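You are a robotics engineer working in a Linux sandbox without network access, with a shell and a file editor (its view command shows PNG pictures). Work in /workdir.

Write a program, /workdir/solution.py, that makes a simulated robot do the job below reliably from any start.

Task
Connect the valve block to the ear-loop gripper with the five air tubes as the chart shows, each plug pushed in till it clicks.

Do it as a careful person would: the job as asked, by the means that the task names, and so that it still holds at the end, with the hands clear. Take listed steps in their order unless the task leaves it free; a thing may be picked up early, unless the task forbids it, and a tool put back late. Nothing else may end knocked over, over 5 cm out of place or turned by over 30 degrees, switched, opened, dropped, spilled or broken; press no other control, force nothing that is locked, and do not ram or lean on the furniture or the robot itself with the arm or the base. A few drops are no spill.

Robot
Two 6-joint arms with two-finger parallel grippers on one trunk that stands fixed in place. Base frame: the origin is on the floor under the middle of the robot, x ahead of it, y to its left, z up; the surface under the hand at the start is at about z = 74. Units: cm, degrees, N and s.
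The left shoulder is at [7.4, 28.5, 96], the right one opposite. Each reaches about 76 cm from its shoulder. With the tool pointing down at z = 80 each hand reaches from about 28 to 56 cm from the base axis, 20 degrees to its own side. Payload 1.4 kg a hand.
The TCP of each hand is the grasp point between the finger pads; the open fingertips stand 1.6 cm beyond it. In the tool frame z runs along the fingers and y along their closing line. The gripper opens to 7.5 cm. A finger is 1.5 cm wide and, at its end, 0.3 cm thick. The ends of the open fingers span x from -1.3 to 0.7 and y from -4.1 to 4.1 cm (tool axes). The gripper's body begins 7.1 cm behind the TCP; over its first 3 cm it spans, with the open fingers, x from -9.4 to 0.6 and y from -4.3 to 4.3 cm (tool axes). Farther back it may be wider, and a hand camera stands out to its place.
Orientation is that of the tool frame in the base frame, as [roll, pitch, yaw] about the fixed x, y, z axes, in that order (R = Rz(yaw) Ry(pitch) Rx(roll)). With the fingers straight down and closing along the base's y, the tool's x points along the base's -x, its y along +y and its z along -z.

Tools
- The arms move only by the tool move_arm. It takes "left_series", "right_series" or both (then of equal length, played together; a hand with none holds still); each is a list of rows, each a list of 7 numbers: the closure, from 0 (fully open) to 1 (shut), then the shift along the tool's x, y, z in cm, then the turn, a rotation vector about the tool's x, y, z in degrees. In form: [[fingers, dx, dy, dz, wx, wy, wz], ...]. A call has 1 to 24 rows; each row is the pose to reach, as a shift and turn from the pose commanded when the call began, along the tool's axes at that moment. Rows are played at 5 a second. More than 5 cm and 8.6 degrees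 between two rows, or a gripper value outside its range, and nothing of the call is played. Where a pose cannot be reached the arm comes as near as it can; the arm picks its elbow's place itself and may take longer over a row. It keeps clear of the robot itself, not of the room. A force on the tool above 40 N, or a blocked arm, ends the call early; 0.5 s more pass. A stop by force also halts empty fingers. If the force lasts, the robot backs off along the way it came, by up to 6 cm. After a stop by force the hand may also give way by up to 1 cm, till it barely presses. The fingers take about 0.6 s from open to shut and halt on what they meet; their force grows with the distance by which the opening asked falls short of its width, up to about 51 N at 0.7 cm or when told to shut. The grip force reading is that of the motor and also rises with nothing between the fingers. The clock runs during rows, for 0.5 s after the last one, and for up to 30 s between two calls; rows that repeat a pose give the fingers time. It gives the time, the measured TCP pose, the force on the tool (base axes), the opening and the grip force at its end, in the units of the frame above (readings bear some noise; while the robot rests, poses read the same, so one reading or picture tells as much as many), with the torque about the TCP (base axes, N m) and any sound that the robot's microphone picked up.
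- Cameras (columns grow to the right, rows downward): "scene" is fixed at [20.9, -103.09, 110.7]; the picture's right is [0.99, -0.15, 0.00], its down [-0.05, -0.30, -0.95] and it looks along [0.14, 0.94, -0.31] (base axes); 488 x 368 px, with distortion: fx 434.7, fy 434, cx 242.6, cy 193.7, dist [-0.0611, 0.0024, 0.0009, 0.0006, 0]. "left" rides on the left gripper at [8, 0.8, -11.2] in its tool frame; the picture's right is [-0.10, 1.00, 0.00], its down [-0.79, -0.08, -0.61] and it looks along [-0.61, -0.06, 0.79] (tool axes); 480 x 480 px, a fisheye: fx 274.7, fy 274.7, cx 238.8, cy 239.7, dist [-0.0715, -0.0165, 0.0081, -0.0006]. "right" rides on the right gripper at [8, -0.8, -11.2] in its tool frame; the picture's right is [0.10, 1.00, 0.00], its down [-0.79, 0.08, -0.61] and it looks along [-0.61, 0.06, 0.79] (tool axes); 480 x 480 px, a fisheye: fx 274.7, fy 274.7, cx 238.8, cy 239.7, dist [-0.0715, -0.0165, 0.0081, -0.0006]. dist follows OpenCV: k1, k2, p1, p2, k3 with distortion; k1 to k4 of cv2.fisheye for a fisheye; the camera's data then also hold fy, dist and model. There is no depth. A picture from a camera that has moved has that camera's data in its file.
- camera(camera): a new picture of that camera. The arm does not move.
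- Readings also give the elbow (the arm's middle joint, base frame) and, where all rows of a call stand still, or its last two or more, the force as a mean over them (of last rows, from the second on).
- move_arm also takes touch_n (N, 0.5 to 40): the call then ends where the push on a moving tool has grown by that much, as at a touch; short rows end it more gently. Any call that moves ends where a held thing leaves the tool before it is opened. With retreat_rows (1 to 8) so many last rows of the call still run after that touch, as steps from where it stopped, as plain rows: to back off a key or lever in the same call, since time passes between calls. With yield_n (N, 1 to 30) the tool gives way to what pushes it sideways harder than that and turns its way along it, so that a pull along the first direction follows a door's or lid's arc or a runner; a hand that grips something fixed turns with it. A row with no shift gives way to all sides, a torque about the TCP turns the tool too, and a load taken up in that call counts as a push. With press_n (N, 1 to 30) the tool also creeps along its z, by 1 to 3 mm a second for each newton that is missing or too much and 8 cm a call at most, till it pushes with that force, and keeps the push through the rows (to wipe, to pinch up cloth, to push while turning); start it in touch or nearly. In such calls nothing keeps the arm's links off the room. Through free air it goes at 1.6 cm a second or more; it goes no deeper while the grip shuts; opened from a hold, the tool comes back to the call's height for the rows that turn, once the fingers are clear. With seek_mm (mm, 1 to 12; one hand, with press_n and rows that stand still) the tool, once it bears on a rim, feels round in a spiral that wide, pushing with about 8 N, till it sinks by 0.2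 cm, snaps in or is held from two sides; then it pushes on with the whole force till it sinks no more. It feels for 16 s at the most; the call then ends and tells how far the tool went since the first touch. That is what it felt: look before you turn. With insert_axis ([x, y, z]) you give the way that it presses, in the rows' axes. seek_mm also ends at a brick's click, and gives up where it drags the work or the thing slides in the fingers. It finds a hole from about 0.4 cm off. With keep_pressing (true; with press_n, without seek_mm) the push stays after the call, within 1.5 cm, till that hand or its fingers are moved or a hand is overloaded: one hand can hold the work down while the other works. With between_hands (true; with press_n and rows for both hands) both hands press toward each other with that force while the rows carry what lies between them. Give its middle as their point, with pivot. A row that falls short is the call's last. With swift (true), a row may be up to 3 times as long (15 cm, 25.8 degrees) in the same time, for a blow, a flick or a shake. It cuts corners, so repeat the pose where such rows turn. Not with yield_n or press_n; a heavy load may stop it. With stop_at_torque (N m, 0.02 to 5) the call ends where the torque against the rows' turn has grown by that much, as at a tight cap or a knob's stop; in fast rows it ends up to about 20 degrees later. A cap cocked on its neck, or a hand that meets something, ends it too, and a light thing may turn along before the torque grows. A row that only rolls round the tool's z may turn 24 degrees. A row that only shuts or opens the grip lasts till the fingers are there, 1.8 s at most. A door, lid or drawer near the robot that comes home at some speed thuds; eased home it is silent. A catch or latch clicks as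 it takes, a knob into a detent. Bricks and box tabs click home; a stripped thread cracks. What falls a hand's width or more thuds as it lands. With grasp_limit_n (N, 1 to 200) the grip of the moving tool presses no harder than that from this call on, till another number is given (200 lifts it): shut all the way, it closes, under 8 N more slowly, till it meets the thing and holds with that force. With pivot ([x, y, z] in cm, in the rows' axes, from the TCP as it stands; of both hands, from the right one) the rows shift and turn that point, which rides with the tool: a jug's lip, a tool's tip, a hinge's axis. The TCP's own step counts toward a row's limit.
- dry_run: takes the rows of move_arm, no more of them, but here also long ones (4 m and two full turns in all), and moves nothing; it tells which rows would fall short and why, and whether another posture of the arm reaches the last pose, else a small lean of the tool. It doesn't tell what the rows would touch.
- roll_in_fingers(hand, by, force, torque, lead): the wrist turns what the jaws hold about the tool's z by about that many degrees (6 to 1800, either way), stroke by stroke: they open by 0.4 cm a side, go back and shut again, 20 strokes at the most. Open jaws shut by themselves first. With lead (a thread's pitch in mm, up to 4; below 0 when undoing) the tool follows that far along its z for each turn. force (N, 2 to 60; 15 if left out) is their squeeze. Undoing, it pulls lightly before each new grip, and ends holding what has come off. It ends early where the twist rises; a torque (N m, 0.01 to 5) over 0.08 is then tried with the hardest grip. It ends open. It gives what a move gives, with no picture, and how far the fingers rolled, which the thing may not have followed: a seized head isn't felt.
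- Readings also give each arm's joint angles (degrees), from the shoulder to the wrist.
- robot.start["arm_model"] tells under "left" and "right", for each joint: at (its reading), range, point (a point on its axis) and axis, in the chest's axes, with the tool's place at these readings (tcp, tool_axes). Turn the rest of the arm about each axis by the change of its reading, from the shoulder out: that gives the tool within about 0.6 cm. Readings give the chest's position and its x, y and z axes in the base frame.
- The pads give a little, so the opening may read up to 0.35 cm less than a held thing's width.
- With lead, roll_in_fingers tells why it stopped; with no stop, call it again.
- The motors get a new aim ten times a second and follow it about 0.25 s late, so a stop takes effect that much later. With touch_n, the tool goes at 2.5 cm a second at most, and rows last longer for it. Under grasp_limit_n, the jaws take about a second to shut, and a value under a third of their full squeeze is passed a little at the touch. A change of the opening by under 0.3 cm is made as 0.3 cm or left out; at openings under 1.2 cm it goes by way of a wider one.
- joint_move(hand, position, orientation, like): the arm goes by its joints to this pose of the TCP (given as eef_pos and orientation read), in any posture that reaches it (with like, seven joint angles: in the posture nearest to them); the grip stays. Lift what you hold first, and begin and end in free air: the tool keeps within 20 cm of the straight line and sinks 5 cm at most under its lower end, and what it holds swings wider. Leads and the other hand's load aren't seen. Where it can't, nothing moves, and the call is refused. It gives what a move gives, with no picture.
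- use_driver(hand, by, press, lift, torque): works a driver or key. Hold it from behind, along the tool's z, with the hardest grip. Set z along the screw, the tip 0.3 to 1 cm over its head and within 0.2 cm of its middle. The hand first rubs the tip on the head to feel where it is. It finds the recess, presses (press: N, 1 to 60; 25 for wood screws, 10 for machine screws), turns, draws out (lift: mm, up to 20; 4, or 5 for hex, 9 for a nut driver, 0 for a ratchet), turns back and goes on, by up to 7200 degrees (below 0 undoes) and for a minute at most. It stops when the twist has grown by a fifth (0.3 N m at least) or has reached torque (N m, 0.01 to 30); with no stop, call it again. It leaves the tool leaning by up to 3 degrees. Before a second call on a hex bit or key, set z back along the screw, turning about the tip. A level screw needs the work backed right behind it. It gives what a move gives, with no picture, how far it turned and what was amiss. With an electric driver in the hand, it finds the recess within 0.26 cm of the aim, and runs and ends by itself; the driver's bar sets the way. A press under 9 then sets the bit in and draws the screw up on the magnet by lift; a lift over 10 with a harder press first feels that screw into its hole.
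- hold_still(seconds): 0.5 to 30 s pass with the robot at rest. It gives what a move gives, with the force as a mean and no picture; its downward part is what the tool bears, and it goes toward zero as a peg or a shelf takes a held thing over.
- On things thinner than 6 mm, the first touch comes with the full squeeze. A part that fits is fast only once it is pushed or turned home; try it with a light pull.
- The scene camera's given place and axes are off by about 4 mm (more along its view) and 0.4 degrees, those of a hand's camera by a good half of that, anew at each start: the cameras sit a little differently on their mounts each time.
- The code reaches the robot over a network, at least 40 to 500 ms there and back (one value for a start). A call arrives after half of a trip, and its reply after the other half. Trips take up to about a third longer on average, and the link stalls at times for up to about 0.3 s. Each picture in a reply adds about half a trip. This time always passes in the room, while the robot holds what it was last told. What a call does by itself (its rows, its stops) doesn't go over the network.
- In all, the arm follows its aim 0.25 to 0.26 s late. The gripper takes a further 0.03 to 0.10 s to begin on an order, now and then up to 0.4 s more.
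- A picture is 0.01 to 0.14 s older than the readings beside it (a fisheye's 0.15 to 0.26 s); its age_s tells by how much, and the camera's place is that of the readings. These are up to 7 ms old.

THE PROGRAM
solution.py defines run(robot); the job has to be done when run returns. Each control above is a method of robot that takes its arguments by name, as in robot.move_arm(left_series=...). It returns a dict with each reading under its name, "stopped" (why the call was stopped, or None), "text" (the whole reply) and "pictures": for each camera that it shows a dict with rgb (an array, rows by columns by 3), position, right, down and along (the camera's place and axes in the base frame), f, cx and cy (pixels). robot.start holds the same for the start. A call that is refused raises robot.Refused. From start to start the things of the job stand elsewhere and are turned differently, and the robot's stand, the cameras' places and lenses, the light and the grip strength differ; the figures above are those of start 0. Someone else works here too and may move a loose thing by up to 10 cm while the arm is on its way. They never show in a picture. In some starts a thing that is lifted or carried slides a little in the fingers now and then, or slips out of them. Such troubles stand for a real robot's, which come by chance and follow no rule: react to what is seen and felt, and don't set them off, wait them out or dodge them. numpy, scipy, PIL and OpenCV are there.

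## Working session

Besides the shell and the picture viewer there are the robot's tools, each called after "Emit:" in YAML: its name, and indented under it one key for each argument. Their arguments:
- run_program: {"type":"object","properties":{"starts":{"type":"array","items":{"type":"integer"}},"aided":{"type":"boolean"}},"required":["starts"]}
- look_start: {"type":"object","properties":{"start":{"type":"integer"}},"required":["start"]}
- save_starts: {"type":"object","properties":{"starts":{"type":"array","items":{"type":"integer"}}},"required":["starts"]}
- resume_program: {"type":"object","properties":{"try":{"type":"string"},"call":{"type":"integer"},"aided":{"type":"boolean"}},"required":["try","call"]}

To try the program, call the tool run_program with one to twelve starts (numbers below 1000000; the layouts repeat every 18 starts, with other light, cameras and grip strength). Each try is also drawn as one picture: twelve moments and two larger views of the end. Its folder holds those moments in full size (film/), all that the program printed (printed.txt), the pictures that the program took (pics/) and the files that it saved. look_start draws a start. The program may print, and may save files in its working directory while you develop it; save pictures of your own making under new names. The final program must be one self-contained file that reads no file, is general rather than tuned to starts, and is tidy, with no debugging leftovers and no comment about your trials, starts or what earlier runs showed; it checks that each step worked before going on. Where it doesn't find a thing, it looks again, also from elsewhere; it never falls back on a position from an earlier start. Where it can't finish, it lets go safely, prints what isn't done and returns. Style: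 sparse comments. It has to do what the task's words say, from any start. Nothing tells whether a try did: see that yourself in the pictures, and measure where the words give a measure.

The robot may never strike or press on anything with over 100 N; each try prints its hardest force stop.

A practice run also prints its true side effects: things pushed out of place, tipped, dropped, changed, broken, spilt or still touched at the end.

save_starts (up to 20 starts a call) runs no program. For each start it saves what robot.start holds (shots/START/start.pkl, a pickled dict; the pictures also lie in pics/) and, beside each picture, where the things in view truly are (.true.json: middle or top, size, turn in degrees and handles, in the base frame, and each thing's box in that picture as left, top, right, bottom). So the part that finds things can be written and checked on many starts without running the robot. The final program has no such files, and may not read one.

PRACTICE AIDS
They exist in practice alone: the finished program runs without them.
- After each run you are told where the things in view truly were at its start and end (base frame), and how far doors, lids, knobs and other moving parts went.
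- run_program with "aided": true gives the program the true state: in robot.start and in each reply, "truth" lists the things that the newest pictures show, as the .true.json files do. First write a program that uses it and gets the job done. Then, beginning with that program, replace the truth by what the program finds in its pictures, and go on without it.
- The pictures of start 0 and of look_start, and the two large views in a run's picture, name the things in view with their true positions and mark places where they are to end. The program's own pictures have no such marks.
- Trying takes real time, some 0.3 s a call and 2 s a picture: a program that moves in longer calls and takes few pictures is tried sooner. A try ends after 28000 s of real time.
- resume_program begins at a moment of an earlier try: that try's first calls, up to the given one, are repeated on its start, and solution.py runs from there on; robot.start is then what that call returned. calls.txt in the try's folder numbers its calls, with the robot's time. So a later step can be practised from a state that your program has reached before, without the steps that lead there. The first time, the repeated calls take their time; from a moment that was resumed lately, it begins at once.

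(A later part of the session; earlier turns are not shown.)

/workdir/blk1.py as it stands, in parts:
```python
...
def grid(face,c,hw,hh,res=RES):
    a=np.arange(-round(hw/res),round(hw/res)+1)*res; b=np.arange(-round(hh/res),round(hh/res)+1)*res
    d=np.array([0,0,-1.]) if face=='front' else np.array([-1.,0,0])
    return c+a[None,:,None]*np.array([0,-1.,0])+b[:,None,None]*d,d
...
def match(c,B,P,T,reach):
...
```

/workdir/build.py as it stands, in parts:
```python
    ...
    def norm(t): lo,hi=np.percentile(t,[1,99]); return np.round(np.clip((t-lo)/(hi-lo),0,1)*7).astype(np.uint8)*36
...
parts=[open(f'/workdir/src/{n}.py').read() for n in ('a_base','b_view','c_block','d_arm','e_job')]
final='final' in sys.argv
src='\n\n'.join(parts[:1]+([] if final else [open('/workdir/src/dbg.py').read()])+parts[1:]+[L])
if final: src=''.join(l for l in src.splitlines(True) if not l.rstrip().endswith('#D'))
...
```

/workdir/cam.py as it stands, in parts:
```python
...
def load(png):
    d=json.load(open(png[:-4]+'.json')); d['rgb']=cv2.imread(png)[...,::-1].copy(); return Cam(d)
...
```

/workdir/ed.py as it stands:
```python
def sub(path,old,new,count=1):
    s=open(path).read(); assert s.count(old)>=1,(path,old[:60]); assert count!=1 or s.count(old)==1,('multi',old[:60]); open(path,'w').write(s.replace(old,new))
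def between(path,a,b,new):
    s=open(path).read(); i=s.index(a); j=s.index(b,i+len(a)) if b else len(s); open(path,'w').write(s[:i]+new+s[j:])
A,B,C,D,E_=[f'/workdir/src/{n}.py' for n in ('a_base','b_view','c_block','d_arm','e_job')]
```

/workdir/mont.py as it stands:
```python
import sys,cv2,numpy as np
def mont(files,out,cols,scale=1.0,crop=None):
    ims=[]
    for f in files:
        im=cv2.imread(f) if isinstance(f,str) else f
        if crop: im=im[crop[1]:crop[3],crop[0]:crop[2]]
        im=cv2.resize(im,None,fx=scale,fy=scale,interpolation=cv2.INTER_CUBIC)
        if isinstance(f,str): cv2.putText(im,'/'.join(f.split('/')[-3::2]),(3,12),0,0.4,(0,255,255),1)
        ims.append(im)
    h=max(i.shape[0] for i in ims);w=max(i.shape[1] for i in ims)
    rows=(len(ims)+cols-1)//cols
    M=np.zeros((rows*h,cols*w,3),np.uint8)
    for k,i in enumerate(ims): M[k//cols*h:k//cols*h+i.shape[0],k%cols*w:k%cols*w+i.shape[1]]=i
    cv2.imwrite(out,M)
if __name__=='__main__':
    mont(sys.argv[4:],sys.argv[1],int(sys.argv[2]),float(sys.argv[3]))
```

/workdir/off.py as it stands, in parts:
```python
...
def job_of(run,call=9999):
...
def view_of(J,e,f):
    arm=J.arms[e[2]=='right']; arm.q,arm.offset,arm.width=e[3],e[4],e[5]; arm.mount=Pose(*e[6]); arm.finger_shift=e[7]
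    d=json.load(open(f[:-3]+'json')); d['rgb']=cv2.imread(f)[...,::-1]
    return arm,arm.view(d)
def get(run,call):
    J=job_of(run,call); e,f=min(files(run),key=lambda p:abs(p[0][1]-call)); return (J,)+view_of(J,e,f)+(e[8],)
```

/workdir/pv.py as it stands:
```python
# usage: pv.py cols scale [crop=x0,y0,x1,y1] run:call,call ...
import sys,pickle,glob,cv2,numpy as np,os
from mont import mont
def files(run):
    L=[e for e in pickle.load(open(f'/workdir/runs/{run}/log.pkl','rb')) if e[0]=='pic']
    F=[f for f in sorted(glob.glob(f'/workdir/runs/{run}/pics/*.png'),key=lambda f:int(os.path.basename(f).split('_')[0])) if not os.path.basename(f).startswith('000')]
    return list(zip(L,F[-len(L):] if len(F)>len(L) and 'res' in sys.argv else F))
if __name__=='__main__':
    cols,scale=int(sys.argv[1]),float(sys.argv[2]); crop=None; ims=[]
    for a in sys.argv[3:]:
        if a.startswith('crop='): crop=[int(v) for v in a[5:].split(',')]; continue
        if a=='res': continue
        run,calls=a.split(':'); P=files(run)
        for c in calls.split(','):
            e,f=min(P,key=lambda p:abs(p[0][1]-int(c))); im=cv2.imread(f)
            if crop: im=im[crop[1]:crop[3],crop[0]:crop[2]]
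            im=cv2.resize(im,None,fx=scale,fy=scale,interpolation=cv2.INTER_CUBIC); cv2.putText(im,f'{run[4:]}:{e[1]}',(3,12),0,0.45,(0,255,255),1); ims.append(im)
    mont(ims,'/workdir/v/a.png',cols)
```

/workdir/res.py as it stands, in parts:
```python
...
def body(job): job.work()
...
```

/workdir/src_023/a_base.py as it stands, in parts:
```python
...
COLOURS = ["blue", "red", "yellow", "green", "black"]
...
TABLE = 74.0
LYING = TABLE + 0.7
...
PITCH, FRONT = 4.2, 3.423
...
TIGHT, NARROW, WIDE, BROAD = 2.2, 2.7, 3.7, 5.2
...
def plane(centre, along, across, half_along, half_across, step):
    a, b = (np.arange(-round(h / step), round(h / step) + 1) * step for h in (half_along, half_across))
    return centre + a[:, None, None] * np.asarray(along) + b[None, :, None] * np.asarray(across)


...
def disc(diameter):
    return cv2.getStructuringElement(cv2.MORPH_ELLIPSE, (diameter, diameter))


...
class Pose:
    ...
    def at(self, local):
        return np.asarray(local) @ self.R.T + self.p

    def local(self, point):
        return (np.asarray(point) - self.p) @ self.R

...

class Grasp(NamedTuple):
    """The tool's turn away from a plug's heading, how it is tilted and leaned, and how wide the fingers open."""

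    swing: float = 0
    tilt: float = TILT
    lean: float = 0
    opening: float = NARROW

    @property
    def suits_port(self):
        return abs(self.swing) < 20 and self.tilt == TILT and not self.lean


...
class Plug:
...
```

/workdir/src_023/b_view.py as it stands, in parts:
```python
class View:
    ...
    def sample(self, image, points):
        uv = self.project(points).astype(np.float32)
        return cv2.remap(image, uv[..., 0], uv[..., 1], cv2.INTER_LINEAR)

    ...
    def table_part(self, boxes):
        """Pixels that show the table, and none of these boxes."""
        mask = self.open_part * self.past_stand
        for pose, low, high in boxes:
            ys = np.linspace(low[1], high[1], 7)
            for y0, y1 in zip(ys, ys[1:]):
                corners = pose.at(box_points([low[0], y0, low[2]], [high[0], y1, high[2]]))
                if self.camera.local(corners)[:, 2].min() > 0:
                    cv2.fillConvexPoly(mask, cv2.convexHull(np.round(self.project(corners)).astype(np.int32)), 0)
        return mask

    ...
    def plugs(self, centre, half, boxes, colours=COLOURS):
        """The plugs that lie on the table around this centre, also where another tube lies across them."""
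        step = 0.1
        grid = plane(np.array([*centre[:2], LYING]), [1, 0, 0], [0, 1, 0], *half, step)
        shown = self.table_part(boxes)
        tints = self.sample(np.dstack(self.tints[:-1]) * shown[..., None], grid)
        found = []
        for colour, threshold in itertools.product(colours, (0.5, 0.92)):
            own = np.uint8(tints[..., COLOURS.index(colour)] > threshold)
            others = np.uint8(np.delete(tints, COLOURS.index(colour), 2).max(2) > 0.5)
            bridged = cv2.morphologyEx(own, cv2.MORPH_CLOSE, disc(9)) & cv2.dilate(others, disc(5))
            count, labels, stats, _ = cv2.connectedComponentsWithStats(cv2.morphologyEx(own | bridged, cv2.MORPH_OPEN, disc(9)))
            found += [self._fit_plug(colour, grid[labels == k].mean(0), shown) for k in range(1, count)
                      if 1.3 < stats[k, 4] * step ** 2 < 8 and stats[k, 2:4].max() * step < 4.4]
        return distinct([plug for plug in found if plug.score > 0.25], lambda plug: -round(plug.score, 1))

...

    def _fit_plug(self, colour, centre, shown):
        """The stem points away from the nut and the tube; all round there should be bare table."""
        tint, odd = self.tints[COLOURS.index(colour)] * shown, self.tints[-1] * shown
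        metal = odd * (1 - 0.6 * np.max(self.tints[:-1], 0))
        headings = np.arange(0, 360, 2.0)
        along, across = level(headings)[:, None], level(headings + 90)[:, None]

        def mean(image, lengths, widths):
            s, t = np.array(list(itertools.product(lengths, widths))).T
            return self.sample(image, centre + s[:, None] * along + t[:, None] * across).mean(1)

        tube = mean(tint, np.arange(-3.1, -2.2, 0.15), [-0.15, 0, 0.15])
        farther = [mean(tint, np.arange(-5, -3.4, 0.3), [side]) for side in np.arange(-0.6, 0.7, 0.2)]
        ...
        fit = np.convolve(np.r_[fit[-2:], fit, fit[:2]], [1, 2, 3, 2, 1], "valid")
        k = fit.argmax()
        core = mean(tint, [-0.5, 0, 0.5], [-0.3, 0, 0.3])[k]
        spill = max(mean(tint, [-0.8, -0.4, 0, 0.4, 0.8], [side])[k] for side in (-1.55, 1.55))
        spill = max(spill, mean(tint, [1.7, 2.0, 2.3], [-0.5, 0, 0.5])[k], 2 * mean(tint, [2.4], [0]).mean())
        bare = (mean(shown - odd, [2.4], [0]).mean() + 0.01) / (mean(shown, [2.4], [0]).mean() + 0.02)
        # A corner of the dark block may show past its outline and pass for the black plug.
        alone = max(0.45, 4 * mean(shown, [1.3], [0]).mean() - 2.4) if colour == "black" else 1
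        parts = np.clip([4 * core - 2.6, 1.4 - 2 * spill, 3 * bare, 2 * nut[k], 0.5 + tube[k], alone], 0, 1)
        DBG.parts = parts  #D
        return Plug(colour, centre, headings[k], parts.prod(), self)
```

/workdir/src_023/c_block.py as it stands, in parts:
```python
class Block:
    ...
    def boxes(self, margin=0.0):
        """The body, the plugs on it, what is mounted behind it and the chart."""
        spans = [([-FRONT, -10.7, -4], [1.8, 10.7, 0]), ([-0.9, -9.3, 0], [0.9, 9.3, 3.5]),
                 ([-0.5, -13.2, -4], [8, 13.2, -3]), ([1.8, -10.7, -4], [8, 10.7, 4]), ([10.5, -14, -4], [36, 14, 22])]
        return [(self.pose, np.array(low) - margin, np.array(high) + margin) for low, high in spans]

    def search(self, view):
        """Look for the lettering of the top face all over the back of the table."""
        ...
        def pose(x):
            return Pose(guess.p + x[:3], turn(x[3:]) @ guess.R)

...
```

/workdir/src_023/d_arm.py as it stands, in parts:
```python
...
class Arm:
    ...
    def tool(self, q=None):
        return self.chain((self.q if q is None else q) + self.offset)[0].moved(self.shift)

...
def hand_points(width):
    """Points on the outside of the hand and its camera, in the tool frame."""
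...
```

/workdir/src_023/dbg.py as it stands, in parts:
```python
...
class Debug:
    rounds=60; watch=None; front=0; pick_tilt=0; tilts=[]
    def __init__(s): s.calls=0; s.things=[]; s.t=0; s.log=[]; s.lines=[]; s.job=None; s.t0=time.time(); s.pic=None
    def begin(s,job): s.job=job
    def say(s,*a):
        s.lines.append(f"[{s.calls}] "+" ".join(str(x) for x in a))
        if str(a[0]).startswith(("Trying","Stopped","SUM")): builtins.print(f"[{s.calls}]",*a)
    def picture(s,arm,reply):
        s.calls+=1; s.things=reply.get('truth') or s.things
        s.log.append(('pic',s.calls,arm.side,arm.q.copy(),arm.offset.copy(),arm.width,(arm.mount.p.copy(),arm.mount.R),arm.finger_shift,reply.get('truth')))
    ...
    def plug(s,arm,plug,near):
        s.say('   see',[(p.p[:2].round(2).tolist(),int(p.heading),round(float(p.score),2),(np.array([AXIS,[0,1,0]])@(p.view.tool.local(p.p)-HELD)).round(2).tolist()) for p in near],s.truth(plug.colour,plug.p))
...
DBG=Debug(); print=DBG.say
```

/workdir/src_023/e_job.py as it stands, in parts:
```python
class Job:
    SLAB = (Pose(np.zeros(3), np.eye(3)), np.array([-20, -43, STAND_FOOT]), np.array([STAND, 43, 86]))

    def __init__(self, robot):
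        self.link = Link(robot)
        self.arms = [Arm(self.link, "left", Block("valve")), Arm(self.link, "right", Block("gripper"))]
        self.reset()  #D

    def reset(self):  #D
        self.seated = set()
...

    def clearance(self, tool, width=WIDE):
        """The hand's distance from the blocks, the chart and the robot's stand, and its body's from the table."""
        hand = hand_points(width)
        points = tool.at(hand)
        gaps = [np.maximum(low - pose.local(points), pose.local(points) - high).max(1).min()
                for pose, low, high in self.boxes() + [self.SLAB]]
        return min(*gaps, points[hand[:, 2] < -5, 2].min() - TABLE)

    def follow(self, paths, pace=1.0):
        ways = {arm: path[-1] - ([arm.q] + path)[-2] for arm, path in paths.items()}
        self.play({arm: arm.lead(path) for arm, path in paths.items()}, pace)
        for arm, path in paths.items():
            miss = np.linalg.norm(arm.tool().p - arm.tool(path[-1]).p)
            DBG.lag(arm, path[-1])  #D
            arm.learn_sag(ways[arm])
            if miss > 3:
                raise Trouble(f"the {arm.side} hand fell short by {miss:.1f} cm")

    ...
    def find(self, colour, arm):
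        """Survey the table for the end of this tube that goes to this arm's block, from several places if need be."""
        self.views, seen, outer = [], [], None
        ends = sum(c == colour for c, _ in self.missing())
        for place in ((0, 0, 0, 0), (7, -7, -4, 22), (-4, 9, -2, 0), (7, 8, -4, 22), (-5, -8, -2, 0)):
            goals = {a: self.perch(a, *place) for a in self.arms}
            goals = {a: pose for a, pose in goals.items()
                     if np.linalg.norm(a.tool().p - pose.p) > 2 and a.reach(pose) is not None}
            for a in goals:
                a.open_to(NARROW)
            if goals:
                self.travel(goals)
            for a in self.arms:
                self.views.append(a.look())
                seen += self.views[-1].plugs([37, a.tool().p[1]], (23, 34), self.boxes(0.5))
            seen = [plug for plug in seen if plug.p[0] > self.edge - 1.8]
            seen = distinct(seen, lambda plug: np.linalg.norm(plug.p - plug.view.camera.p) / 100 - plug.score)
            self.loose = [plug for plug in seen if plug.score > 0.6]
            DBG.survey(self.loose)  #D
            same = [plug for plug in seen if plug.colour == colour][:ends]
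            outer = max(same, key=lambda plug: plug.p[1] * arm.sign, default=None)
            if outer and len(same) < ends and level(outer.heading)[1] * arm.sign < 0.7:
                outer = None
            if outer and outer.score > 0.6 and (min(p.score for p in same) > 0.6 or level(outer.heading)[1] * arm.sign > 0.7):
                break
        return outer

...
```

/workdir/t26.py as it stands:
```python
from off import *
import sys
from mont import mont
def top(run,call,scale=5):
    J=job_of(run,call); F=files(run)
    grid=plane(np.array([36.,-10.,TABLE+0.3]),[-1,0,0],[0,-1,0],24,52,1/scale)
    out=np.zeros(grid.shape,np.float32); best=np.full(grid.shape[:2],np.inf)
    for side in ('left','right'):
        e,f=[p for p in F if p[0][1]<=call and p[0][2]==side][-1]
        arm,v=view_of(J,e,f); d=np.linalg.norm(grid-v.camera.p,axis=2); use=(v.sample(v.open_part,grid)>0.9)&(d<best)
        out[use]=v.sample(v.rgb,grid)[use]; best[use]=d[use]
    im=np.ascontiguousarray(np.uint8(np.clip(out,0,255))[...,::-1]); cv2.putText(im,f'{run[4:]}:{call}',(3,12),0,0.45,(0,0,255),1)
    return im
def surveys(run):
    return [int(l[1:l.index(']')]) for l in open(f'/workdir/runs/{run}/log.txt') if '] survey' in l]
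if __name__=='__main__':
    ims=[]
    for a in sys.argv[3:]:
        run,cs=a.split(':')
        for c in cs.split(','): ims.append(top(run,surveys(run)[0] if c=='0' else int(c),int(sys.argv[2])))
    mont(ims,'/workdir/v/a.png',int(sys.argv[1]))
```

View /workdir/v/b.png

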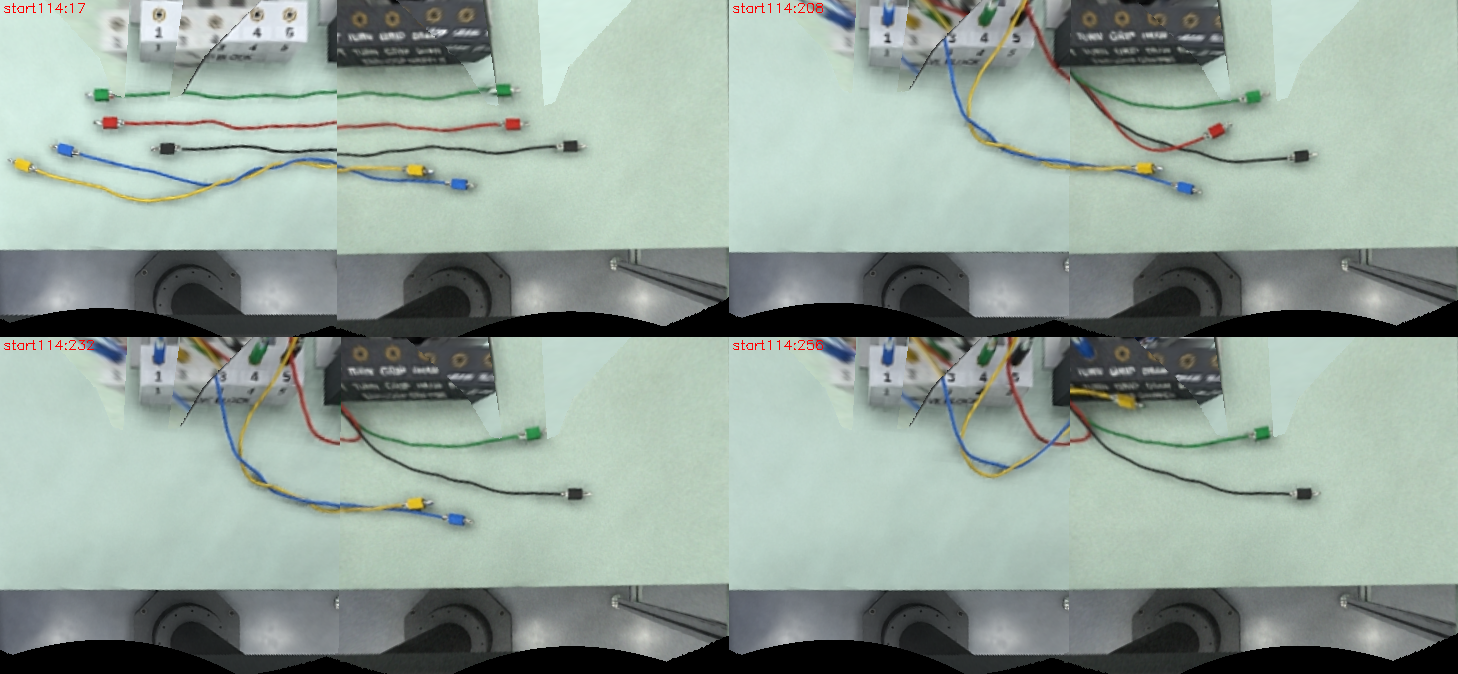

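View /workdir/v/a.png

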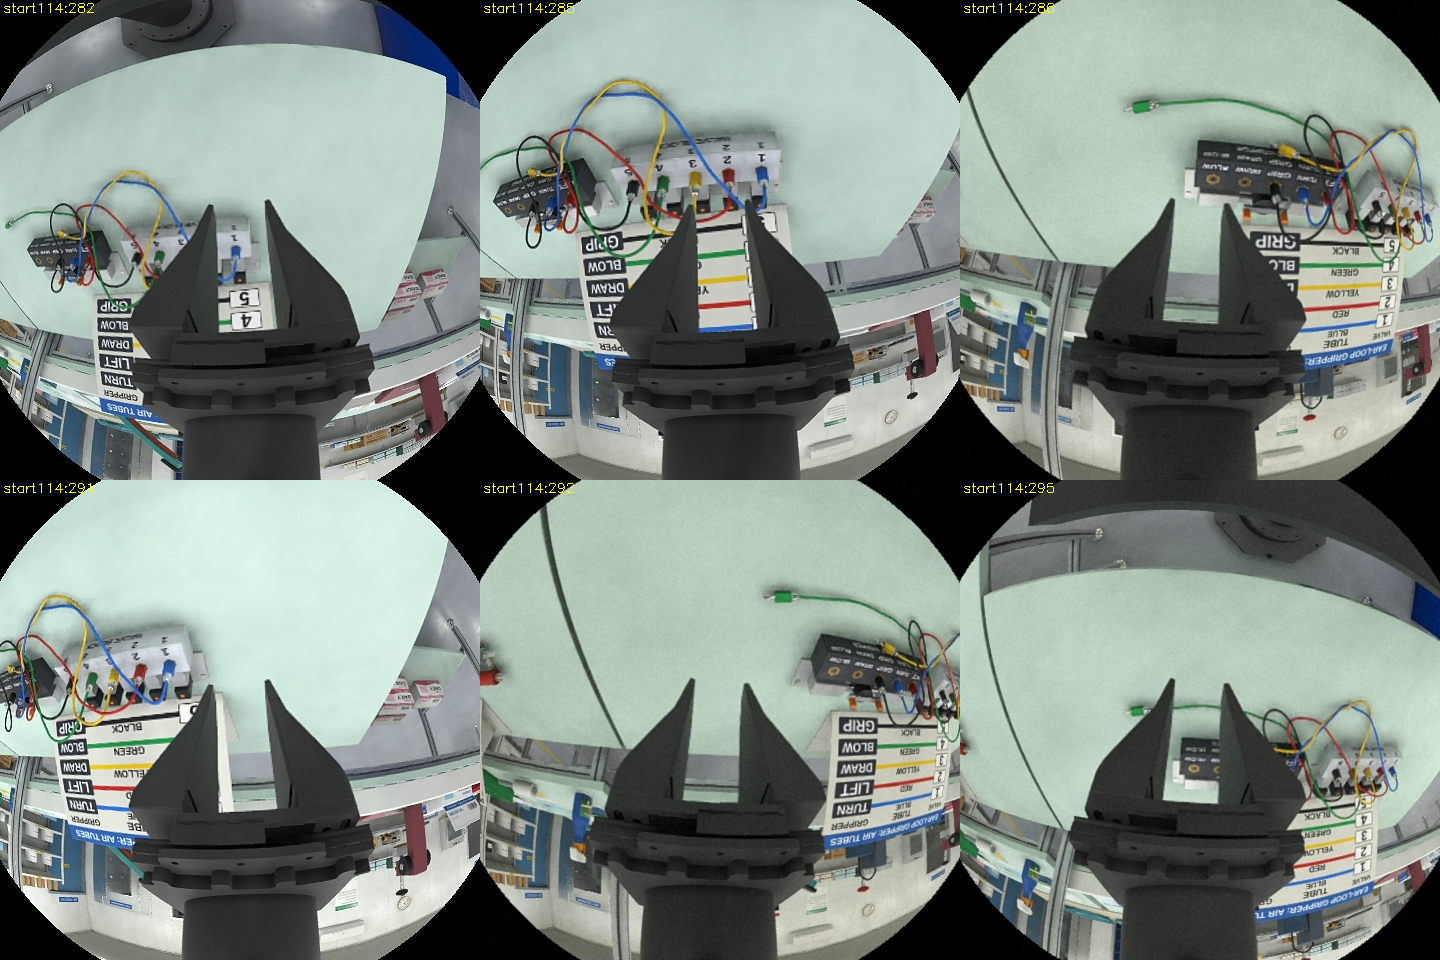

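```bash
cd /workdir && cat off.py; cat > t32.py <<'EOF'
import re,glob,numpy as np,sys,pickle
rows=[]
for d in sorted(glob.glob('runs/0[12]*_start*')):
    n=int(d[5:8])
    if n<18: continue
    try: L=open(d+'/log.txt').read().splitlines()
    except: continue
    blk={}
    for l in L:
        m=re.search(r'(left|right) offsets .* block \[\s*([-\d.]+)\s+([-\d.]+)\s+([-\d.]+)',l)
        if m: blk[m[1]]=(float(m[2]),float(m[3]))
    last=None; task=None; ins=False
    for l in L:
        if '] survey' in l:
            S=[(c,float(x),float(y),float(h)) for c,x,y,h in re.findall(r'(\w+)\((-?\d+) (-?\d+) (-?\d+)\)',l)]
            if task and ins and last:
                col,side,px,py=task; sg=1 if side=='left' else -1
                for c,x,y,h in last:
                    if c==col[:3] or np.sin(np.radians(h))*sg<0: continue
                    c2=[s for s in S if s[0]==c and np.sin(np.radians(s[3]))*sg>-0.5]
                    q=min(c2,key=lambda s:np.hypot(s[1]-x,s[2]-y)) if c2 else None
                    mv=np.hypot(q[1]-x,q[2]-y) if q else 99
                    rows.append((d[5:],l.split()[0],side,col,c,x-blk[side][0],(y-blk[side][1])*sg,px-blk[side][0],(py-blk[side][1])*sg,mv,q and (round(q[1]-blk[side][0]),round((q[2]-blk[side][1])*sg))))
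            task=None; ins=False; last=S
        m=re.search(r'== (\w+) (left|right) at \[\s*([-\d.]+)\s+([-\d.]+)',l)
        if m: task=(m[1],m[2],float(m[3]),float(m[4]))
        if ' misfit ' in l: ins=True
print(len(rows))
for r in rows:
    if r[9]>7: print(r[:5],'from',np.round(r[5:7]),'carried',np.round(r[7:9]),'moved',round(r[9]),r[10])
R=np.array([(r[5],r[6],r[7],r[8],r[9]) for r in rows])
for lo,hi in ((-30,0),(0,4),(4,8),(8,12),(12,16),(16,22),(22,60)):
    m=(R[:,1]>=lo)&(R[:,1]<hi); print(lo,hi,m.sum(),(R[m,4]>7).sum())
EOF
python3 t32.py
```

```text
import pickle,json,glob,os,cv2,numpy as np
from solution import *
from builtins import print
from pv import files
def job_of(run,call=9999):
    s=int(run.split('start')[1])
    class R: start=pickle.load(open(f'/workdir/shots/{s%18}/start.pkl','rb'))
    J=Job(R); L=pickle.load(open(f'/workdir/runs/{run}/log.pkl','rb'))
    S=[e for e in L if e[0]=='state']; S=([e for e in S if e[1]<=call] or S[:1])[-1]; d=pickle.loads(S[2]); J.seated=d['seated']
    for a,s in zip(J.arms,d['arms']):
        for k,v in s.items():
            if k not in ('home','mount','block'): setattr(a,k,v)
        a.home,a.mount,a.block.pose=Pose(*s['home']),Pose(*s['mount']),Pose(*s['block'])
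    return J
def view_of(J,e,f):
    arm=J.arms[e[2]=='right']; arm.q,arm.offset,arm.width=e[3],e[4],e[5]; arm.mount=Pose(*e[6]); arm.finger_shift=e[7]
    d=json.load(open(f[:-3]+'json')); d['rgb']=cv2.imread(f)[...,::-1]
    return arm,arm.view(d)
def get(run,call):
    J=job_of(run,call); e,f=min(files(run),key=lambda p:abs(p[0][1]-call)); return (J,)+view_of(J,e,f)+(e[8],)
608
('022_start108', '[372]', 'left', 'blue', 'yel') from [ -7. -16.] carried [-21.  20.] moved 99 None
('022_start114', '[597]', 'right', 'green', 'yel') from [-6. -3.] carried [-13.  14.] moved 99 None
('022_start115', '[355]', 'right', 'yellow', 'gre') from [-9. -5.] carried [-27.  10.] moved 99 None
('022_start121', '[185]', 'right', 'red', 'bla') from [-17.  20.] carried [-15.   9.] moved 14 (-12, 7)
('023_start108', '[303]', 'right', 'red', 'bla') from [-13.  17.] carried [-16.   6.] moved 99 None
('023_start111', '[234]', 'right', 'black', 'yel') from [-27.  10.] carried [-15.   3.] moved 21 (-9, 0)
('023_start114', '[136]', 'left', 'red', 'bla') from [-12. -42.] carried [-11.  15.] moved 99 None
('023_start114', '[256]', 'right', 'blue', 'yel') from [-19.   2.] carried [-21.   7.] moved 99 None
-30 0 27 3
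0 4 17 1
4 8 80 0
8 12 105 1
12 16 125 0
16 22 128 2
22 60 118 0
```

```bash
cd /workdir && python3 - <<'EOF'
from ed import *
sub(A,'''class Grasp(NamedTuple):''','''class Box(NamedTuple):
    pose: Pose
    low: np.ndarray
    high: np.ndarray
    coloured: bool = False


class Grasp(NamedTuple):''')
sub(C,'''        spans = [([-FRONT, -10.7, -4], [1.8, 10.7, 0]), ([-0.9, -9.3, 0], [0.9, 9.3, 3.5]),
                 ([-0.5, -13.2, -4], [8, 13.2, -3]), ([1.8, -10.7, -4], [8, 10.7, 4]), ([10.5, -14, -4], [36, 14, 22])]
        return [(self.pose, np.array(low) - margin, np.array(high) + margin) for low, high in spans]
''','''        spans = [([-FRONT, -10.7, -4], [1.8, 10.7, 0]), ([-0.5, -13.2, -4], [8, 13.2, -3]),
                 ([-0.9, -9.3, 0], [0.9, 9.3, 3.5]), ([1.8, -10.7, -4], [8, 10.7, 4]), ([10.5, -14, -4], [36, 14, 22])]
        return [Box(self.pose, np.array(low) - margin, np.array(high) + margin, high[2] > 0) for low, high in spans]
''')
sub(C,'"""The body, the plugs on it, what is mounted behind it and the chart."""','"""The body and its foot, the plugs on it, what is mounted behind it and the chart."""')
sub(B,'for pose, low, high in boxes:','for pose, low, high, _ in boxes:')
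sub(B,'''        shown = self.table_part(boxes)
        tints = self.sample(np.dstack(self.tints[:-1]) * shown[..., None], grid)
        found = []
''','''        shown, plain = self.table_part(boxes), self.table_part([box for box in boxes if box.coloured])
        images = [tint * (shown if colour == "black" else plain) for colour, tint in zip(COLOURS, self.tints)]
        tints, found = self.sample(np.dstack(images), grid), []
''')
sub(B,'''            own = np.uint8(tints[..., COLOURS.index(colour)] > threshold)
            others = np.uint8(np.delete(tints, COLOURS.index(colour), 2).max(2) > 0.5)
            bridged = cv2.morphologyEx(own, cv2.MORPH_CLOSE, disc(9)) & cv2.dilate(others, disc(5))
            count, labels, stats, _ = cv2.connectedComponentsWithStats(cv2.morphologyEx(own | bridged, cv2.MORPH_OPEN, disc(9)))
            found += [self._fit_plug(colour, grid[labels == k].mean(0), shown) for k in range(1, count)
                      if 1.3 < stats[k, 4] * step ** 2 < 8 and stats[k, 2:4].max() * step < 4.4]
''','''            index = COLOURS.index(colour)
            own, others = np.uint8(tints[..., index] > threshold), np.uint8(np.delete(tints, index, 2).max(2) > 0.5)
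            own |= cv2.morphologyEx(own, cv2.MORPH_CLOSE, disc(9)) & cv2.dilate(others, disc(5))
            count, labels, stats, _ = cv2.connectedComponentsWithStats(cv2.morphologyEx(own, cv2.MORPH_OPEN, disc(9)))
            found += [self._fit_plug(colour, grid[labels == k].mean(0), images[index], shown) for k in range(1, count)
                      if 1.3 < stats[k, 4] * step ** 2 < 8 and stats[k, 2:4].max() * step < 4.4]
''')
sub(B,'def _fit_plug(self, colour, centre, shown):','def _fit_plug(self, colour, centre, tint, shown):')
sub(B,'''        tint, odd = self.tints[COLOURS.index(colour)] * shown, self.tints[-1] * shown
''','''        odd = self.tints[-1] * shown
''')
sub(E_,'SLAB = (Pose(','SLAB = Box(Pose(')
sub(E_,'for pose, low, high in self.boxes() + [self.SLAB]]','for pose, low, high, _ in self.boxes() + [self.SLAB]]')
EOF
python3 build.py && cat > t33.py <<'EOF'
from off import *
import sys,glob
from t26 import surveys
tot=0;new=0
for d in sorted(glob.glob('runs/'+sys.argv[1]+'*')):
    run=d[5:]; F={e[1]:(e,f) for e,f in files(run)}
    for c in surveys(run):
        J=job_of(run,c)
        for k in (c-1,c):
            if k not in F: continue
            e,f=F[k]; arm,v=view_of(J,e,f)
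            P=v.plugs([37,v.tool.p[1]],(23,34),J.boxes(0.5))
            for p in P:
                tot+=1
                T=[t for t in e[8] or [] if t['name']==p.colour+' plug']
                dd=min([np.linalg.norm(np.array(t['centre'])-p.p) for t in T] or [99])
                near=min(np.abs(a.block.pose.local(p.p)[1])-12 if a.block.pose.local(p.p)[0]>-FRONT-2.2 else 9 for a in J.arms)<0
                if near or (dd>3 and p.score>0.5 and p.p[0]>18): print(run,k,e[2],p.colour,p.p[:2],p.heading,round(p.score,2),'err',round(dd,1),'NEAR' if near else '')
print(tot)
EOF
time python3 t33.py 023_start11[14]
```

```text
89210 6434
023_start111 90 right yellow [53.55 -6.85] 48.0 0.33 err 13.0 NEAR
023_start111 365 right yellow [ 51.51 -21.77] 8.0 0.56 err 16.8 NEAR
023_start114 68 right black [ 40.72 -30.58] 80.0 0.7 err 11.7 
023_start114 112 right black [ 40.74 -30.53] 80.0 0.75 err 11.7 
023_start114 193 right black [ 37.44 -26.67] 66.0 0.9 err 13.4 
023_start114 285 left yellow [ 51.02 -15.61] 322.0 0.33 err 0.7 NEAR
023_start114 294 left yellow [ 50.97 -15.95] 322.0 0.39 err 0.7 NEAR
023_start114 311 left yellow [ 50.9  -16.46] 316.0 0.32 err 0.7 NEAR
023_start114 320 left yellow [ 50.87 -16.82] 324.0 0.37 err 0.7 NEAR
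023_start114 321 right black [ 23.69 -59.59] 96.0 0.59 err 53.1 
023_start114 326 left yellow [ 50.91 -16.35] 320.0 0.35 err 0.7 NEAR
023_start114 335 left yellow [ 50.6  -16.69] 312.0 0.48 err 0.5 NEAR
023_start114 336 right black [ 23.68 -59.58] 112.0 0.55 err 53.1 
023_start114 341 left yellow [ 50.92 -16.44] 318.0 0.33 err 0.7 NEAR
023_start114 350 left yellow [ 50.8  -16.74] 322.0 0.48 err 0.6 NEAR
023_start114 351 right black [ 23.79 -59.59] 98.0 0.6 err 53.1 
023_start114 356 left yellow [ 50.82 -16.35] 316.0 0.27 err 0.6 NEAR
023_start114 365 left yellow [ 50.79 -16.62] 322.0 0.49 err 0.6 NEAR
023_start114 366 right black [ 23.92 -59.57] 110.0 0.56 err 53.0 
023_start114 404 left yellow [ 50.85 -16.31] 318.0 0.51 err 0.7 NEAR
023_start114 413 left yellow [ 50.93 -16.77] 328.0 0.36 err 0.8 NEAR
023_start114 414 right black [ 23.74 -59.39] 104.0 0.6 err 52.9 
023_start114 419 left yellow [ 50.92 -16.45] 318.0 0.51 err 0.7 NEAR
023_start114 423 right yellow [ 50.2  -15.85] 60.0 0.48 err 0.7 NEAR
023_start114 428 left yellow [ 50.81 -16.85] 322.0 0.48 err 0.7 NEAR
023_start114 434 left yellow [ 50.82 -16.33] 314.0 0.51 err 0.6 NEAR
023_start114 443 left yellow [ 50.8  -16.86] 324.0 0.46 err 0.7 NEAR
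023_start114 451 left yellow [ 50.91 -16.5 ] 316.0 0.5 err 0.7 NEAR
023_start114 455 right yellow [ 50.44 -15.87] 60.0 0.51 err 0.7 NEAR
023_start114 460 left yellow [ 50.78 -16.55] 316.0 0.5 err 0.6 NEAR
023_start114 466 left yellow [ 50.83 -16.35] 318.0 0.5 err 0.6 NEAR
023_start114 470 right yellow [ 50.35 -15.91] 52.0 0.5 err 0.7 NEAR
023_start114 475 left yellow [ 50.79 -16.78] 322.0 0.5 err 0.6 NEAR
023_start114 476 right black [ 23.69 -59.61] 104.0 0.52 err 53.1 
192
real	0m52.245s
user	0m52.695s
sys	0m1.424s
```

```bash
cd /workdir && cat > t34.py <<'EOF'
from off import *
import sys
from mont import mont
ims=[]
for a in sys.argv[1:]:
    run,call,col,x,y=a.split(':'); J,arm,v,T=get(run,int(call)); c=np.array([float(x),float(y),LYING])
    g=plane(c,[-1,0,0],[0,-1,0],5,5,0.05)
    plain=v.table_part([b for b in J.boxes(0.5) if b.coloured]); shown=v.table_part(J.boxes(0.5))
    rgb=v.sample(v.rgb,g)[...,::-1]; t=v.sample(v.tints[COLOURS.index(col)],g)
    ims+=[np.uint8(np.clip(rgb,0,255)),np.uint8(np.dstack([v.sample(plain,g)*60+v.sample(shown,g)*60,t*255,t*255]))]
    tint=v.tints[COLOURS.index(col)]*(shown if col=='black' else plain)
    P=v.plugs(c,(5,5),J.boxes(0.5),[col]); print(a,[(p.p[:2].round(1),p.heading,round(p.score,2)) for p in P],getattr(DBG,'parts',None))
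mont(ims,'/workdir/v/a.png',6)
EOF
python3 t34.py 023_start114:256:yellow:50.3:-16.5 023_start114:283:yellow:50.3:-16.5 023_start114:286:yellow:50.3:-16.5 023_start114:285:yellow:50.3:-16.5 023_start114:289:yellow:50.3:-16.5 023_start114:292:yellow:50.3:-16.5 023_start114:68:black:40.7:-30.6 023_start114:193:black:37.4:-26.7 023_start111:365:yellow:51.5:-21.8 && echo ok
```

```text
023_start114:256:yellow:50.3:-16.5 [] [1. 1. 1. 0. 1. 1.]
023_start114:283:yellow:50.3:-16.5 [] [1.   1.   1.   0.   0.96 1.  ]
023_start114:286:yellow:50.3:-16.5 [] [1. 1. 1. 0. 1. 1.]
023_start114:285:yellow:50.3:-16.5 [(array([ 51. , -15.6]), np.float64(322.0), np.float64(0.33))] [0.56 1.   0.67 0.   1.   1.  ]
023_start114:289:yellow:50.3:-16.5 [] [1.   1.   1.   0.   0.97 1.  ]
023_start114:292:yellow:50.3:-16.5 [] [1. 1. 1. 0. 1. 1.]
023_start114:68:black:40.7:-30.6 [(array([ 40.7, -30.5]), np.float64(68.0), np.float32(0.77))] [0.94 0.83 1.   1.   1.   1.  ]
023_start114:193:black:37.4:-26.7 [(array([ 37.4, -26.7]), np.float64(66.0), np.float32(0.9))] [0.9 1.  1.  1.  1.  1. ]
023_start111:365:yellow:51.5:-21.8 [(array([ 51.5, -21.8]), np.float64(8.0), np.float64(0.56))] [0.65 0.85 1.   1.   1.   1.  ]
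ok
```

View /workdir/v/a.png

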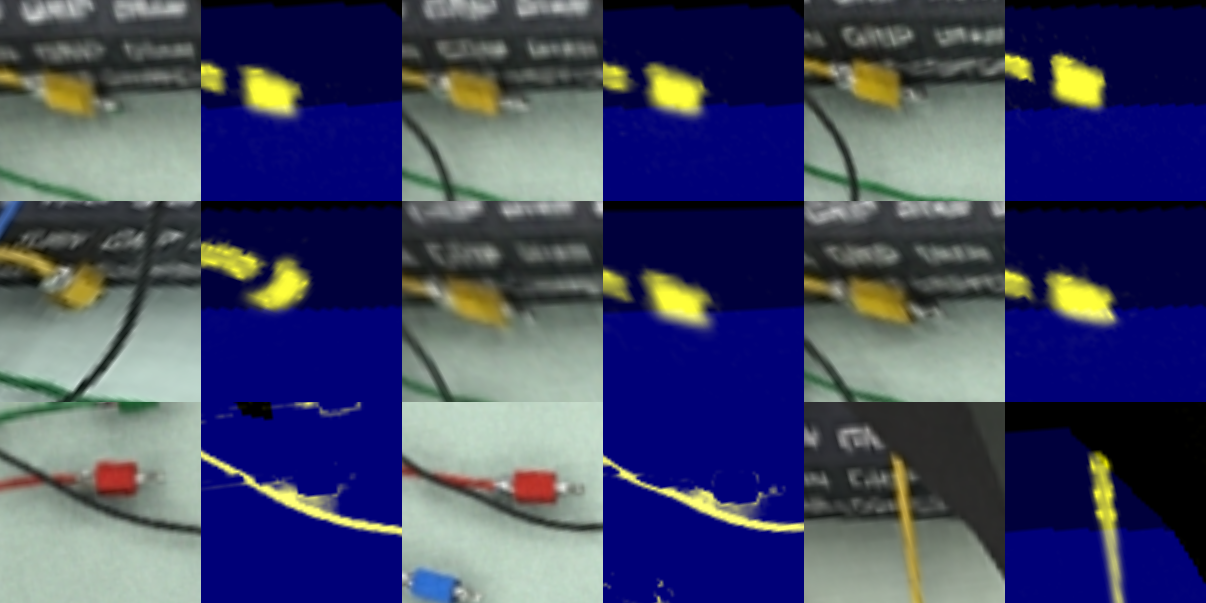

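```bash
cd /workdir && python3 - <<'EOF'
from ed import *
sub(B,'''        metal = odd * (1 - 0.6 * np.max(self.tints[:-1], 0))
''','''        metal = (odd + 0.5 * (1 - shown) * (colour != "black")) * (1 - 0.6 * np.max(self.tints[:-1], 0))
''')
sub(B,'''        return Plug(colour, centre, headings[k], parts.prod(), self)''','''        DBG.all.append((colour, centre, parts.prod(), body[k], flank[k], stem[k], mean(tint, [1.5, 1.75], [-0.15, 0, 0.15])[k], mean(tint, [-1.55, -1.75], [-0.15, 0, 0.15])[k]))  #D
        return Plug(colour, centre, headings[k], parts.prod(), self)''')
sub('/workdir/src/dbg.py','tilts=[]','tilts=[]; all=[]')
EOF
python3 build.py && cat > t35.py <<'EOF'
from off import *
import sys,glob
from t26 import surveys
out=[]
for d in sorted(glob.glob('runs/'+sys.argv[1]+'*')):
    run=d[5:]; F={e[1]:(e,f) for e,f in files(run)}
    for c in surveys(run):
        J=job_of(run,c)
        for k in (c-1,c):
            if k not in F: continue
            e,f=F[k]; arm,v=view_of(J,e,f); DBG.all.clear()
            P=v.plugs([37,v.tool.p[1]],(23,34),J.boxes(0.5))
            for p in P:
                a=[a for a in DBG.all if a[1] is p.p][0]
                T=[t for t in e[8] or [] if t['name']==p.colour+' plug']
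                dd=min([np.linalg.norm(np.array(t['centre'])-p.p) for t in T] or [99])
                out.append((run,k,p.colour,p.p,dd,*a[2:],np.linalg.norm(p.p-v.camera.p)))
pickle.dump(out,open(sys.argv[2],'wb'))
EOF
(python3 t35.py '023_start1[01][014568]' t35a.pkl & python3 t35.py '023_start1[012][23579]' t35b.pkl; wait) 2>&1 | tail -3
python3 - <<'EOF'
import pickle,numpy as np
np.set_printoptions(precision=2,suppress=True,linewidth=200)
O=pickle.load(open('/workdir/t35a.pkl','rb'))+pickle.load(open('/workdir/t35b.pkl','rb'))
O=[o for o in O if o[3][0]>17]
for blk in (0,1):
    T=np.array([o[5:] for o in O if o[4]<2.5 and (o[2]=='black')==blk and o[5]>0.6]); print(len(T)); print(np.percentile(T,[0.3,1,5,50,95,99,99.7],axis=0))
for o in O:
    if o[4]>2.5 and o[5]>0.5: print(o[0],o[1],o[2],o[3][:2],round(o[4]),np.array(o[5:]))
print([ (o[1],round(o[5],2)) for o in O if o[0]=='023_start114' and o[2]=='yellow' and 250<o[1]<300])
EOF
```

```text
89444 6434
1013
[[ 0.63  0.53  0.02  0.33  0.    0.   29.85]
 [ 0.7   0.59  0.03  0.38  0.    0.   31.83]
 [ 0.85  0.68  0.06  0.48  0.    0.   35.31]
 [ 1.    0.83  0.12  0.69  0.    0.   37.42]
 [ 1.    0.91  0.26  0.84  0.05  0.07 42.32]
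 [ 1.    0.95  0.49  0.88  0.24  0.31 52.06]
 [ 1.    0.96  0.61  0.9   0.32  0.39 52.39]]
181
[[ 0.65  0.66  0.    0.37  0.    0.   35.56]
 [ 0.66  0.67  0.    0.45  0.    0.   35.59]
 [ 0.88  0.79  0.    0.57  0.    0.   35.64]
 [ 1.    0.96  0.06  0.71  0.04  0.09 38.24]
 [ 1.    0.99  0.73  0.83  0.31  0.4  41.77]
 [ 1.    1.    0.82  0.87  0.48  0.54 42.24]
 [ 1.    1.    0.83  0.9   0.54  0.57 43.01]]
023_start108 50 blue [18.   -0.94] 23 [ 0.56  0.93  0.98  0.72  0.    1.   49.38]
023_start108 72 blue [17.94 -0.91] 23 [ 0.59  0.92  0.95  0.69  0.    1.   49.41]
023_start108 102 black [ 39.45 -47.26] 6 [ 0.73  0.7   0.03  0.9   0.16  0.84 39.45]
023_start108 135 blue [18.1  -0.83] 23 [ 0.53  0.9   0.94  0.7   0.04  1.   49.4 ]
023_start108 519 blue [18.35 -1.13] 32 [ 0.8   0.88  0.81  0.74  0.    1.   49.16]
023_start108 679 yellow [ 47.13 -25.1 ] 12 [ 0.51  0.39  0.    0.26  0.57  0.71 41.83]
023_start108 748 yellow [ 46.63 -25.78] 11 [ 0.66  0.2   0.    0.28  0.    0.61 41.42]
023_start108 763 black [ 37.3  -10.05] 11 [ 0.54  0.56  0.16  0.51  0.    0.54 49.69]
023_start108 764 yellow [ 46.72 -25.65] 11 [ 0.73  0.26  0.    0.26  0.53  0.6  41.51]
023_start108 764 blue [18.15 -0.93] 32 [ 0.52  0.96  0.98  0.67  0.    1.   49.25]
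023_start108 784 yellow [ 46.71 -25.84] 11 [ 0.78  0.24  0.    0.28  0.    0.65 41.32]
023_start111 365 yellow [ 51.51 -21.77] 17 [ 0.56  0.29  0.    0.29  0.76  0.71 45.44]
023_start114 68 black [ 40.72 -30.58] 12 [ 0.7   0.43  0.    0.68  0.47  0.28 38.73]
023_start114 112 black [ 40.74 -30.53] 12 [ 0.75  0.36  0.01  0.69  0.38  0.41 38.75]
023_start114 193 black [ 37.44 -26.67] 13 [ 0.9   0.17  0.    0.6   0.47  0.8  38.43]
023_start114 312 yellow [52.8  -7.41] 9 [ 0.61  0.73  0.02  0.39  0.1   0.5  41.87]
023_start114 321 black [ 23.69 -59.59] 53 [ 0.59  0.61  0.21  0.84  0.27  0.73 47.13]
023_start114 321 yellow [52.82 -7.66] 9 [ 0.62  0.83  0.07  0.3   0.04  0.04 50.52]
023_start114 327 yellow [52.75 -7.47] 9 [ 0.56  0.63  0.02  0.34  0.09  0.39 41.95]
023_start114 336 yellow [52.81 -7.64] 9 [ 0.72  0.71  0.08  0.27  0.01  0.02 50.15]
023_start114 336 black [ 23.68 -59.58] 53 [ 0.55  0.53  0.34  0.94  0.    0.89 47.07]
023_start114 342 yellow [52.78 -7.4 ] 9 [ 0.58  0.75  0.02  0.37  0.09  0.36 41.79]
023_start114 342 blue [54.24 -5.53] 8 [ 0.54  0.19  0.02  0.37  0.    0.44 43.54]
023_start114 351 yellow [52.92 -7.51] 9 [ 0.79  0.77  0.11  0.29  0.01  0.   50.58]
023_start114 351 black [ 23.79 -59.59] 53 [ 0.6   0.6   0.23  0.84  0.26  0.75 47.09]
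023_start114 357 blue [54.09 -5.66] 8 [ 0.56  0.14  0.    0.37  0.    0.44 43.41]
023_start114 357 yellow [52.73 -7.52] 9 [ 0.56  0.67  0.    0.38  0.1   0.41 41.72]
023_start114 366 yellow [53.2  -7.46] 10 [ 0.8   0.75  0.1   0.29  0.01  0.   50.67]
023_start114 366 black [ 23.92 -59.57] 53 [ 0.56  0.55  0.37  0.93  0.02  0.82 47.03]
023_start114 405 yellow [52.74 -7.41] 9 [ 0.6   0.66  0.03  0.34  0.07  0.39 41.88]
023_start114 414 yellow [52.99 -7.35] 10 [ 0.7   0.76  0.09  0.28  0.    0.   50.76]
023_start114 414 black [ 23.74 -59.39] 53 [ 0.6   0.63  0.3   0.92  0.09  0.8  47.19]
023_start114 420 yellow [52.69 -7.44] 9 [ 0.52  0.59  0.01  0.36  0.03  0.38 42.03]
023_start114 429 yellow [52.78 -7.58] 9 [ 0.54  0.68  0.03  0.28  0.    0.01 50.34]
023_start114 435 yellow [52.74 -7.44] 9 [ 0.56  0.63  0.01  0.37  0.02  0.27 41.68]
023_start114 444 yellow [52.8  -7.32] 10 [ 0.75  0.53  0.03  0.28  0.    0.   50.35]
023_start114 452 blue [54.15 -5.52] 8 [ 0.58  0.18  0.    0.39  0.06  0.56 43.66]
023_start114 452 yellow [52.69 -7.34] 9 [ 0.55  0.65  0.01  0.37  0.06  0.44 41.93]
023_start114 461 yellow [52.69 -7.37] 9 [ 0.74  0.62  0.07  0.28  0.    0.   50.37]
023_start114 467 yellow [52.74 -7.52] 9 [ 0.61  0.68  0.02  0.38  0.09  0.4  41.84]
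023_start114 476 yellow [52.74 -7.37] 9 [ 0.65  0.66  0.08  0.26  0.    0.   50.47]
023_start114 476 black [ 23.69 -59.61] 53 [ 0.52  0.6   0.24  0.88  0.08  0.82 47.04]
023_start109 195 black [ 33.66 -34.96] 17 [ 0.54  0.52  0.    0.75  0.43  0.74 36.39]
023_start109 219 black [ 33.65 -34.7 ] 17 [ 0.56  0.48  0.01  0.65  0.58  0.83 36.77]
[(256, np.float64(0.88)), (283, np.float64(0.88)), (283, np.float64(0.36)), (285, np.float64(0.74)), (286, np.float64(0.89)), (286, np.float64(0.35)), (289, np.float64(0.76)), (292, np.float64(0.71)), (294, np.float64(0.5))]
```

```bash
cd /workdir && python3 - <<'EOF'
from ed import *
between(B,'        parts = np.clip([4 * core','        DBG.parts','''        neck = mean(tint, [-1.75, -1.55], [-0.15, 0, 0.15])[k]
        shape = [4 * core - 2.6, 3 * body[k] - 0.9, 1.8 - 1.6 * neck, 1.4 - 2 * spill]
        parts = np.clip([*shape, 3 * bare, 2 * nut[k], 0.5 + tube[k], alone], 0, 1)
''')
sub(B,'''        DBG.all.append((colour, centre, parts.prod(), body[k], flank[k], stem[k], mean(tint, [1.5, 1.75], [-0.15, 0, 0.15])[k], mean(tint, [-1.55, -1.75], [-0.15, 0, 0.15])[k]))  #D
''','')
between(E_,'    def clearance(self, tool','    def follow','''    def distance(self, points):
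        """How far these points keep from the blocks, the chart and the robot's stand."""
        return min(np.maximum(low - pose.local(points), pose.local(points) - high).max(-1).min()
                   for pose, low, high, _ in self.boxes() + [self.SLAB])

    def clearance(self, tool, width=WIDE):
        """The same for the hand, whose body also has to clear the table."""
        hand = hand_points(width)
        points = tool.at(hand)
        return min(self.distance(points), points[hand[:, 2] < -5, 2].min() - TABLE)

''')
sub(E_,'if plug.p[0] > self.edge - 1.8]','if plug.p[0] > self.edge - 1.8 and self.distance(plug.p) > 0]')
EOF
python3 build.py && cat > t36.py <<'EOF'
# close looks: do true plugs keep their score?
from off import *
import sys,glob,re
low=0;n=0
for d in sorted(glob.glob('runs/'+sys.argv[1]+'*')):
    run=d[5:]; F={e[1]:(e,f) for e,f in files(run)}; col=None
    for l in open(d+'/log.txt'):
        m=re.search(r'== (?:stage )?(\w+) ',l)
        if m: col=m[1]
        m=re.match(r'\[(\d+)\]\s+see \[\(\[([-\d.]+), ([-\d.]+)\], (\d+), ([\d.]+)',l)
        if m and int(m[1]) in F:
            J=job_of(run,int(m[1])); arm,v=view_of(J,*F[int(m[1])]); c=np.array([float(m[2]),float(m[3]),LYING])
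            P=[p for p in v.plugs(c,(4,4),J.boxes(0.2),[col]) if np.linalg.norm(p.p-c)<1.5]; s=max([p.score for p in P] or [0]); n+=1
            if s<float(m[5])-0.1: print(run,m[1],col,m[5],round(s,2),DBG.parts,l.split('true')[-1].strip())
print(n)
EOF
(python3 t36.py '023_start1[01][014568]' & python3 t36.py '023_start1[012][23579]'; wait) 2>&1 | tail -30
```

```text
89525 6434
97
119
```

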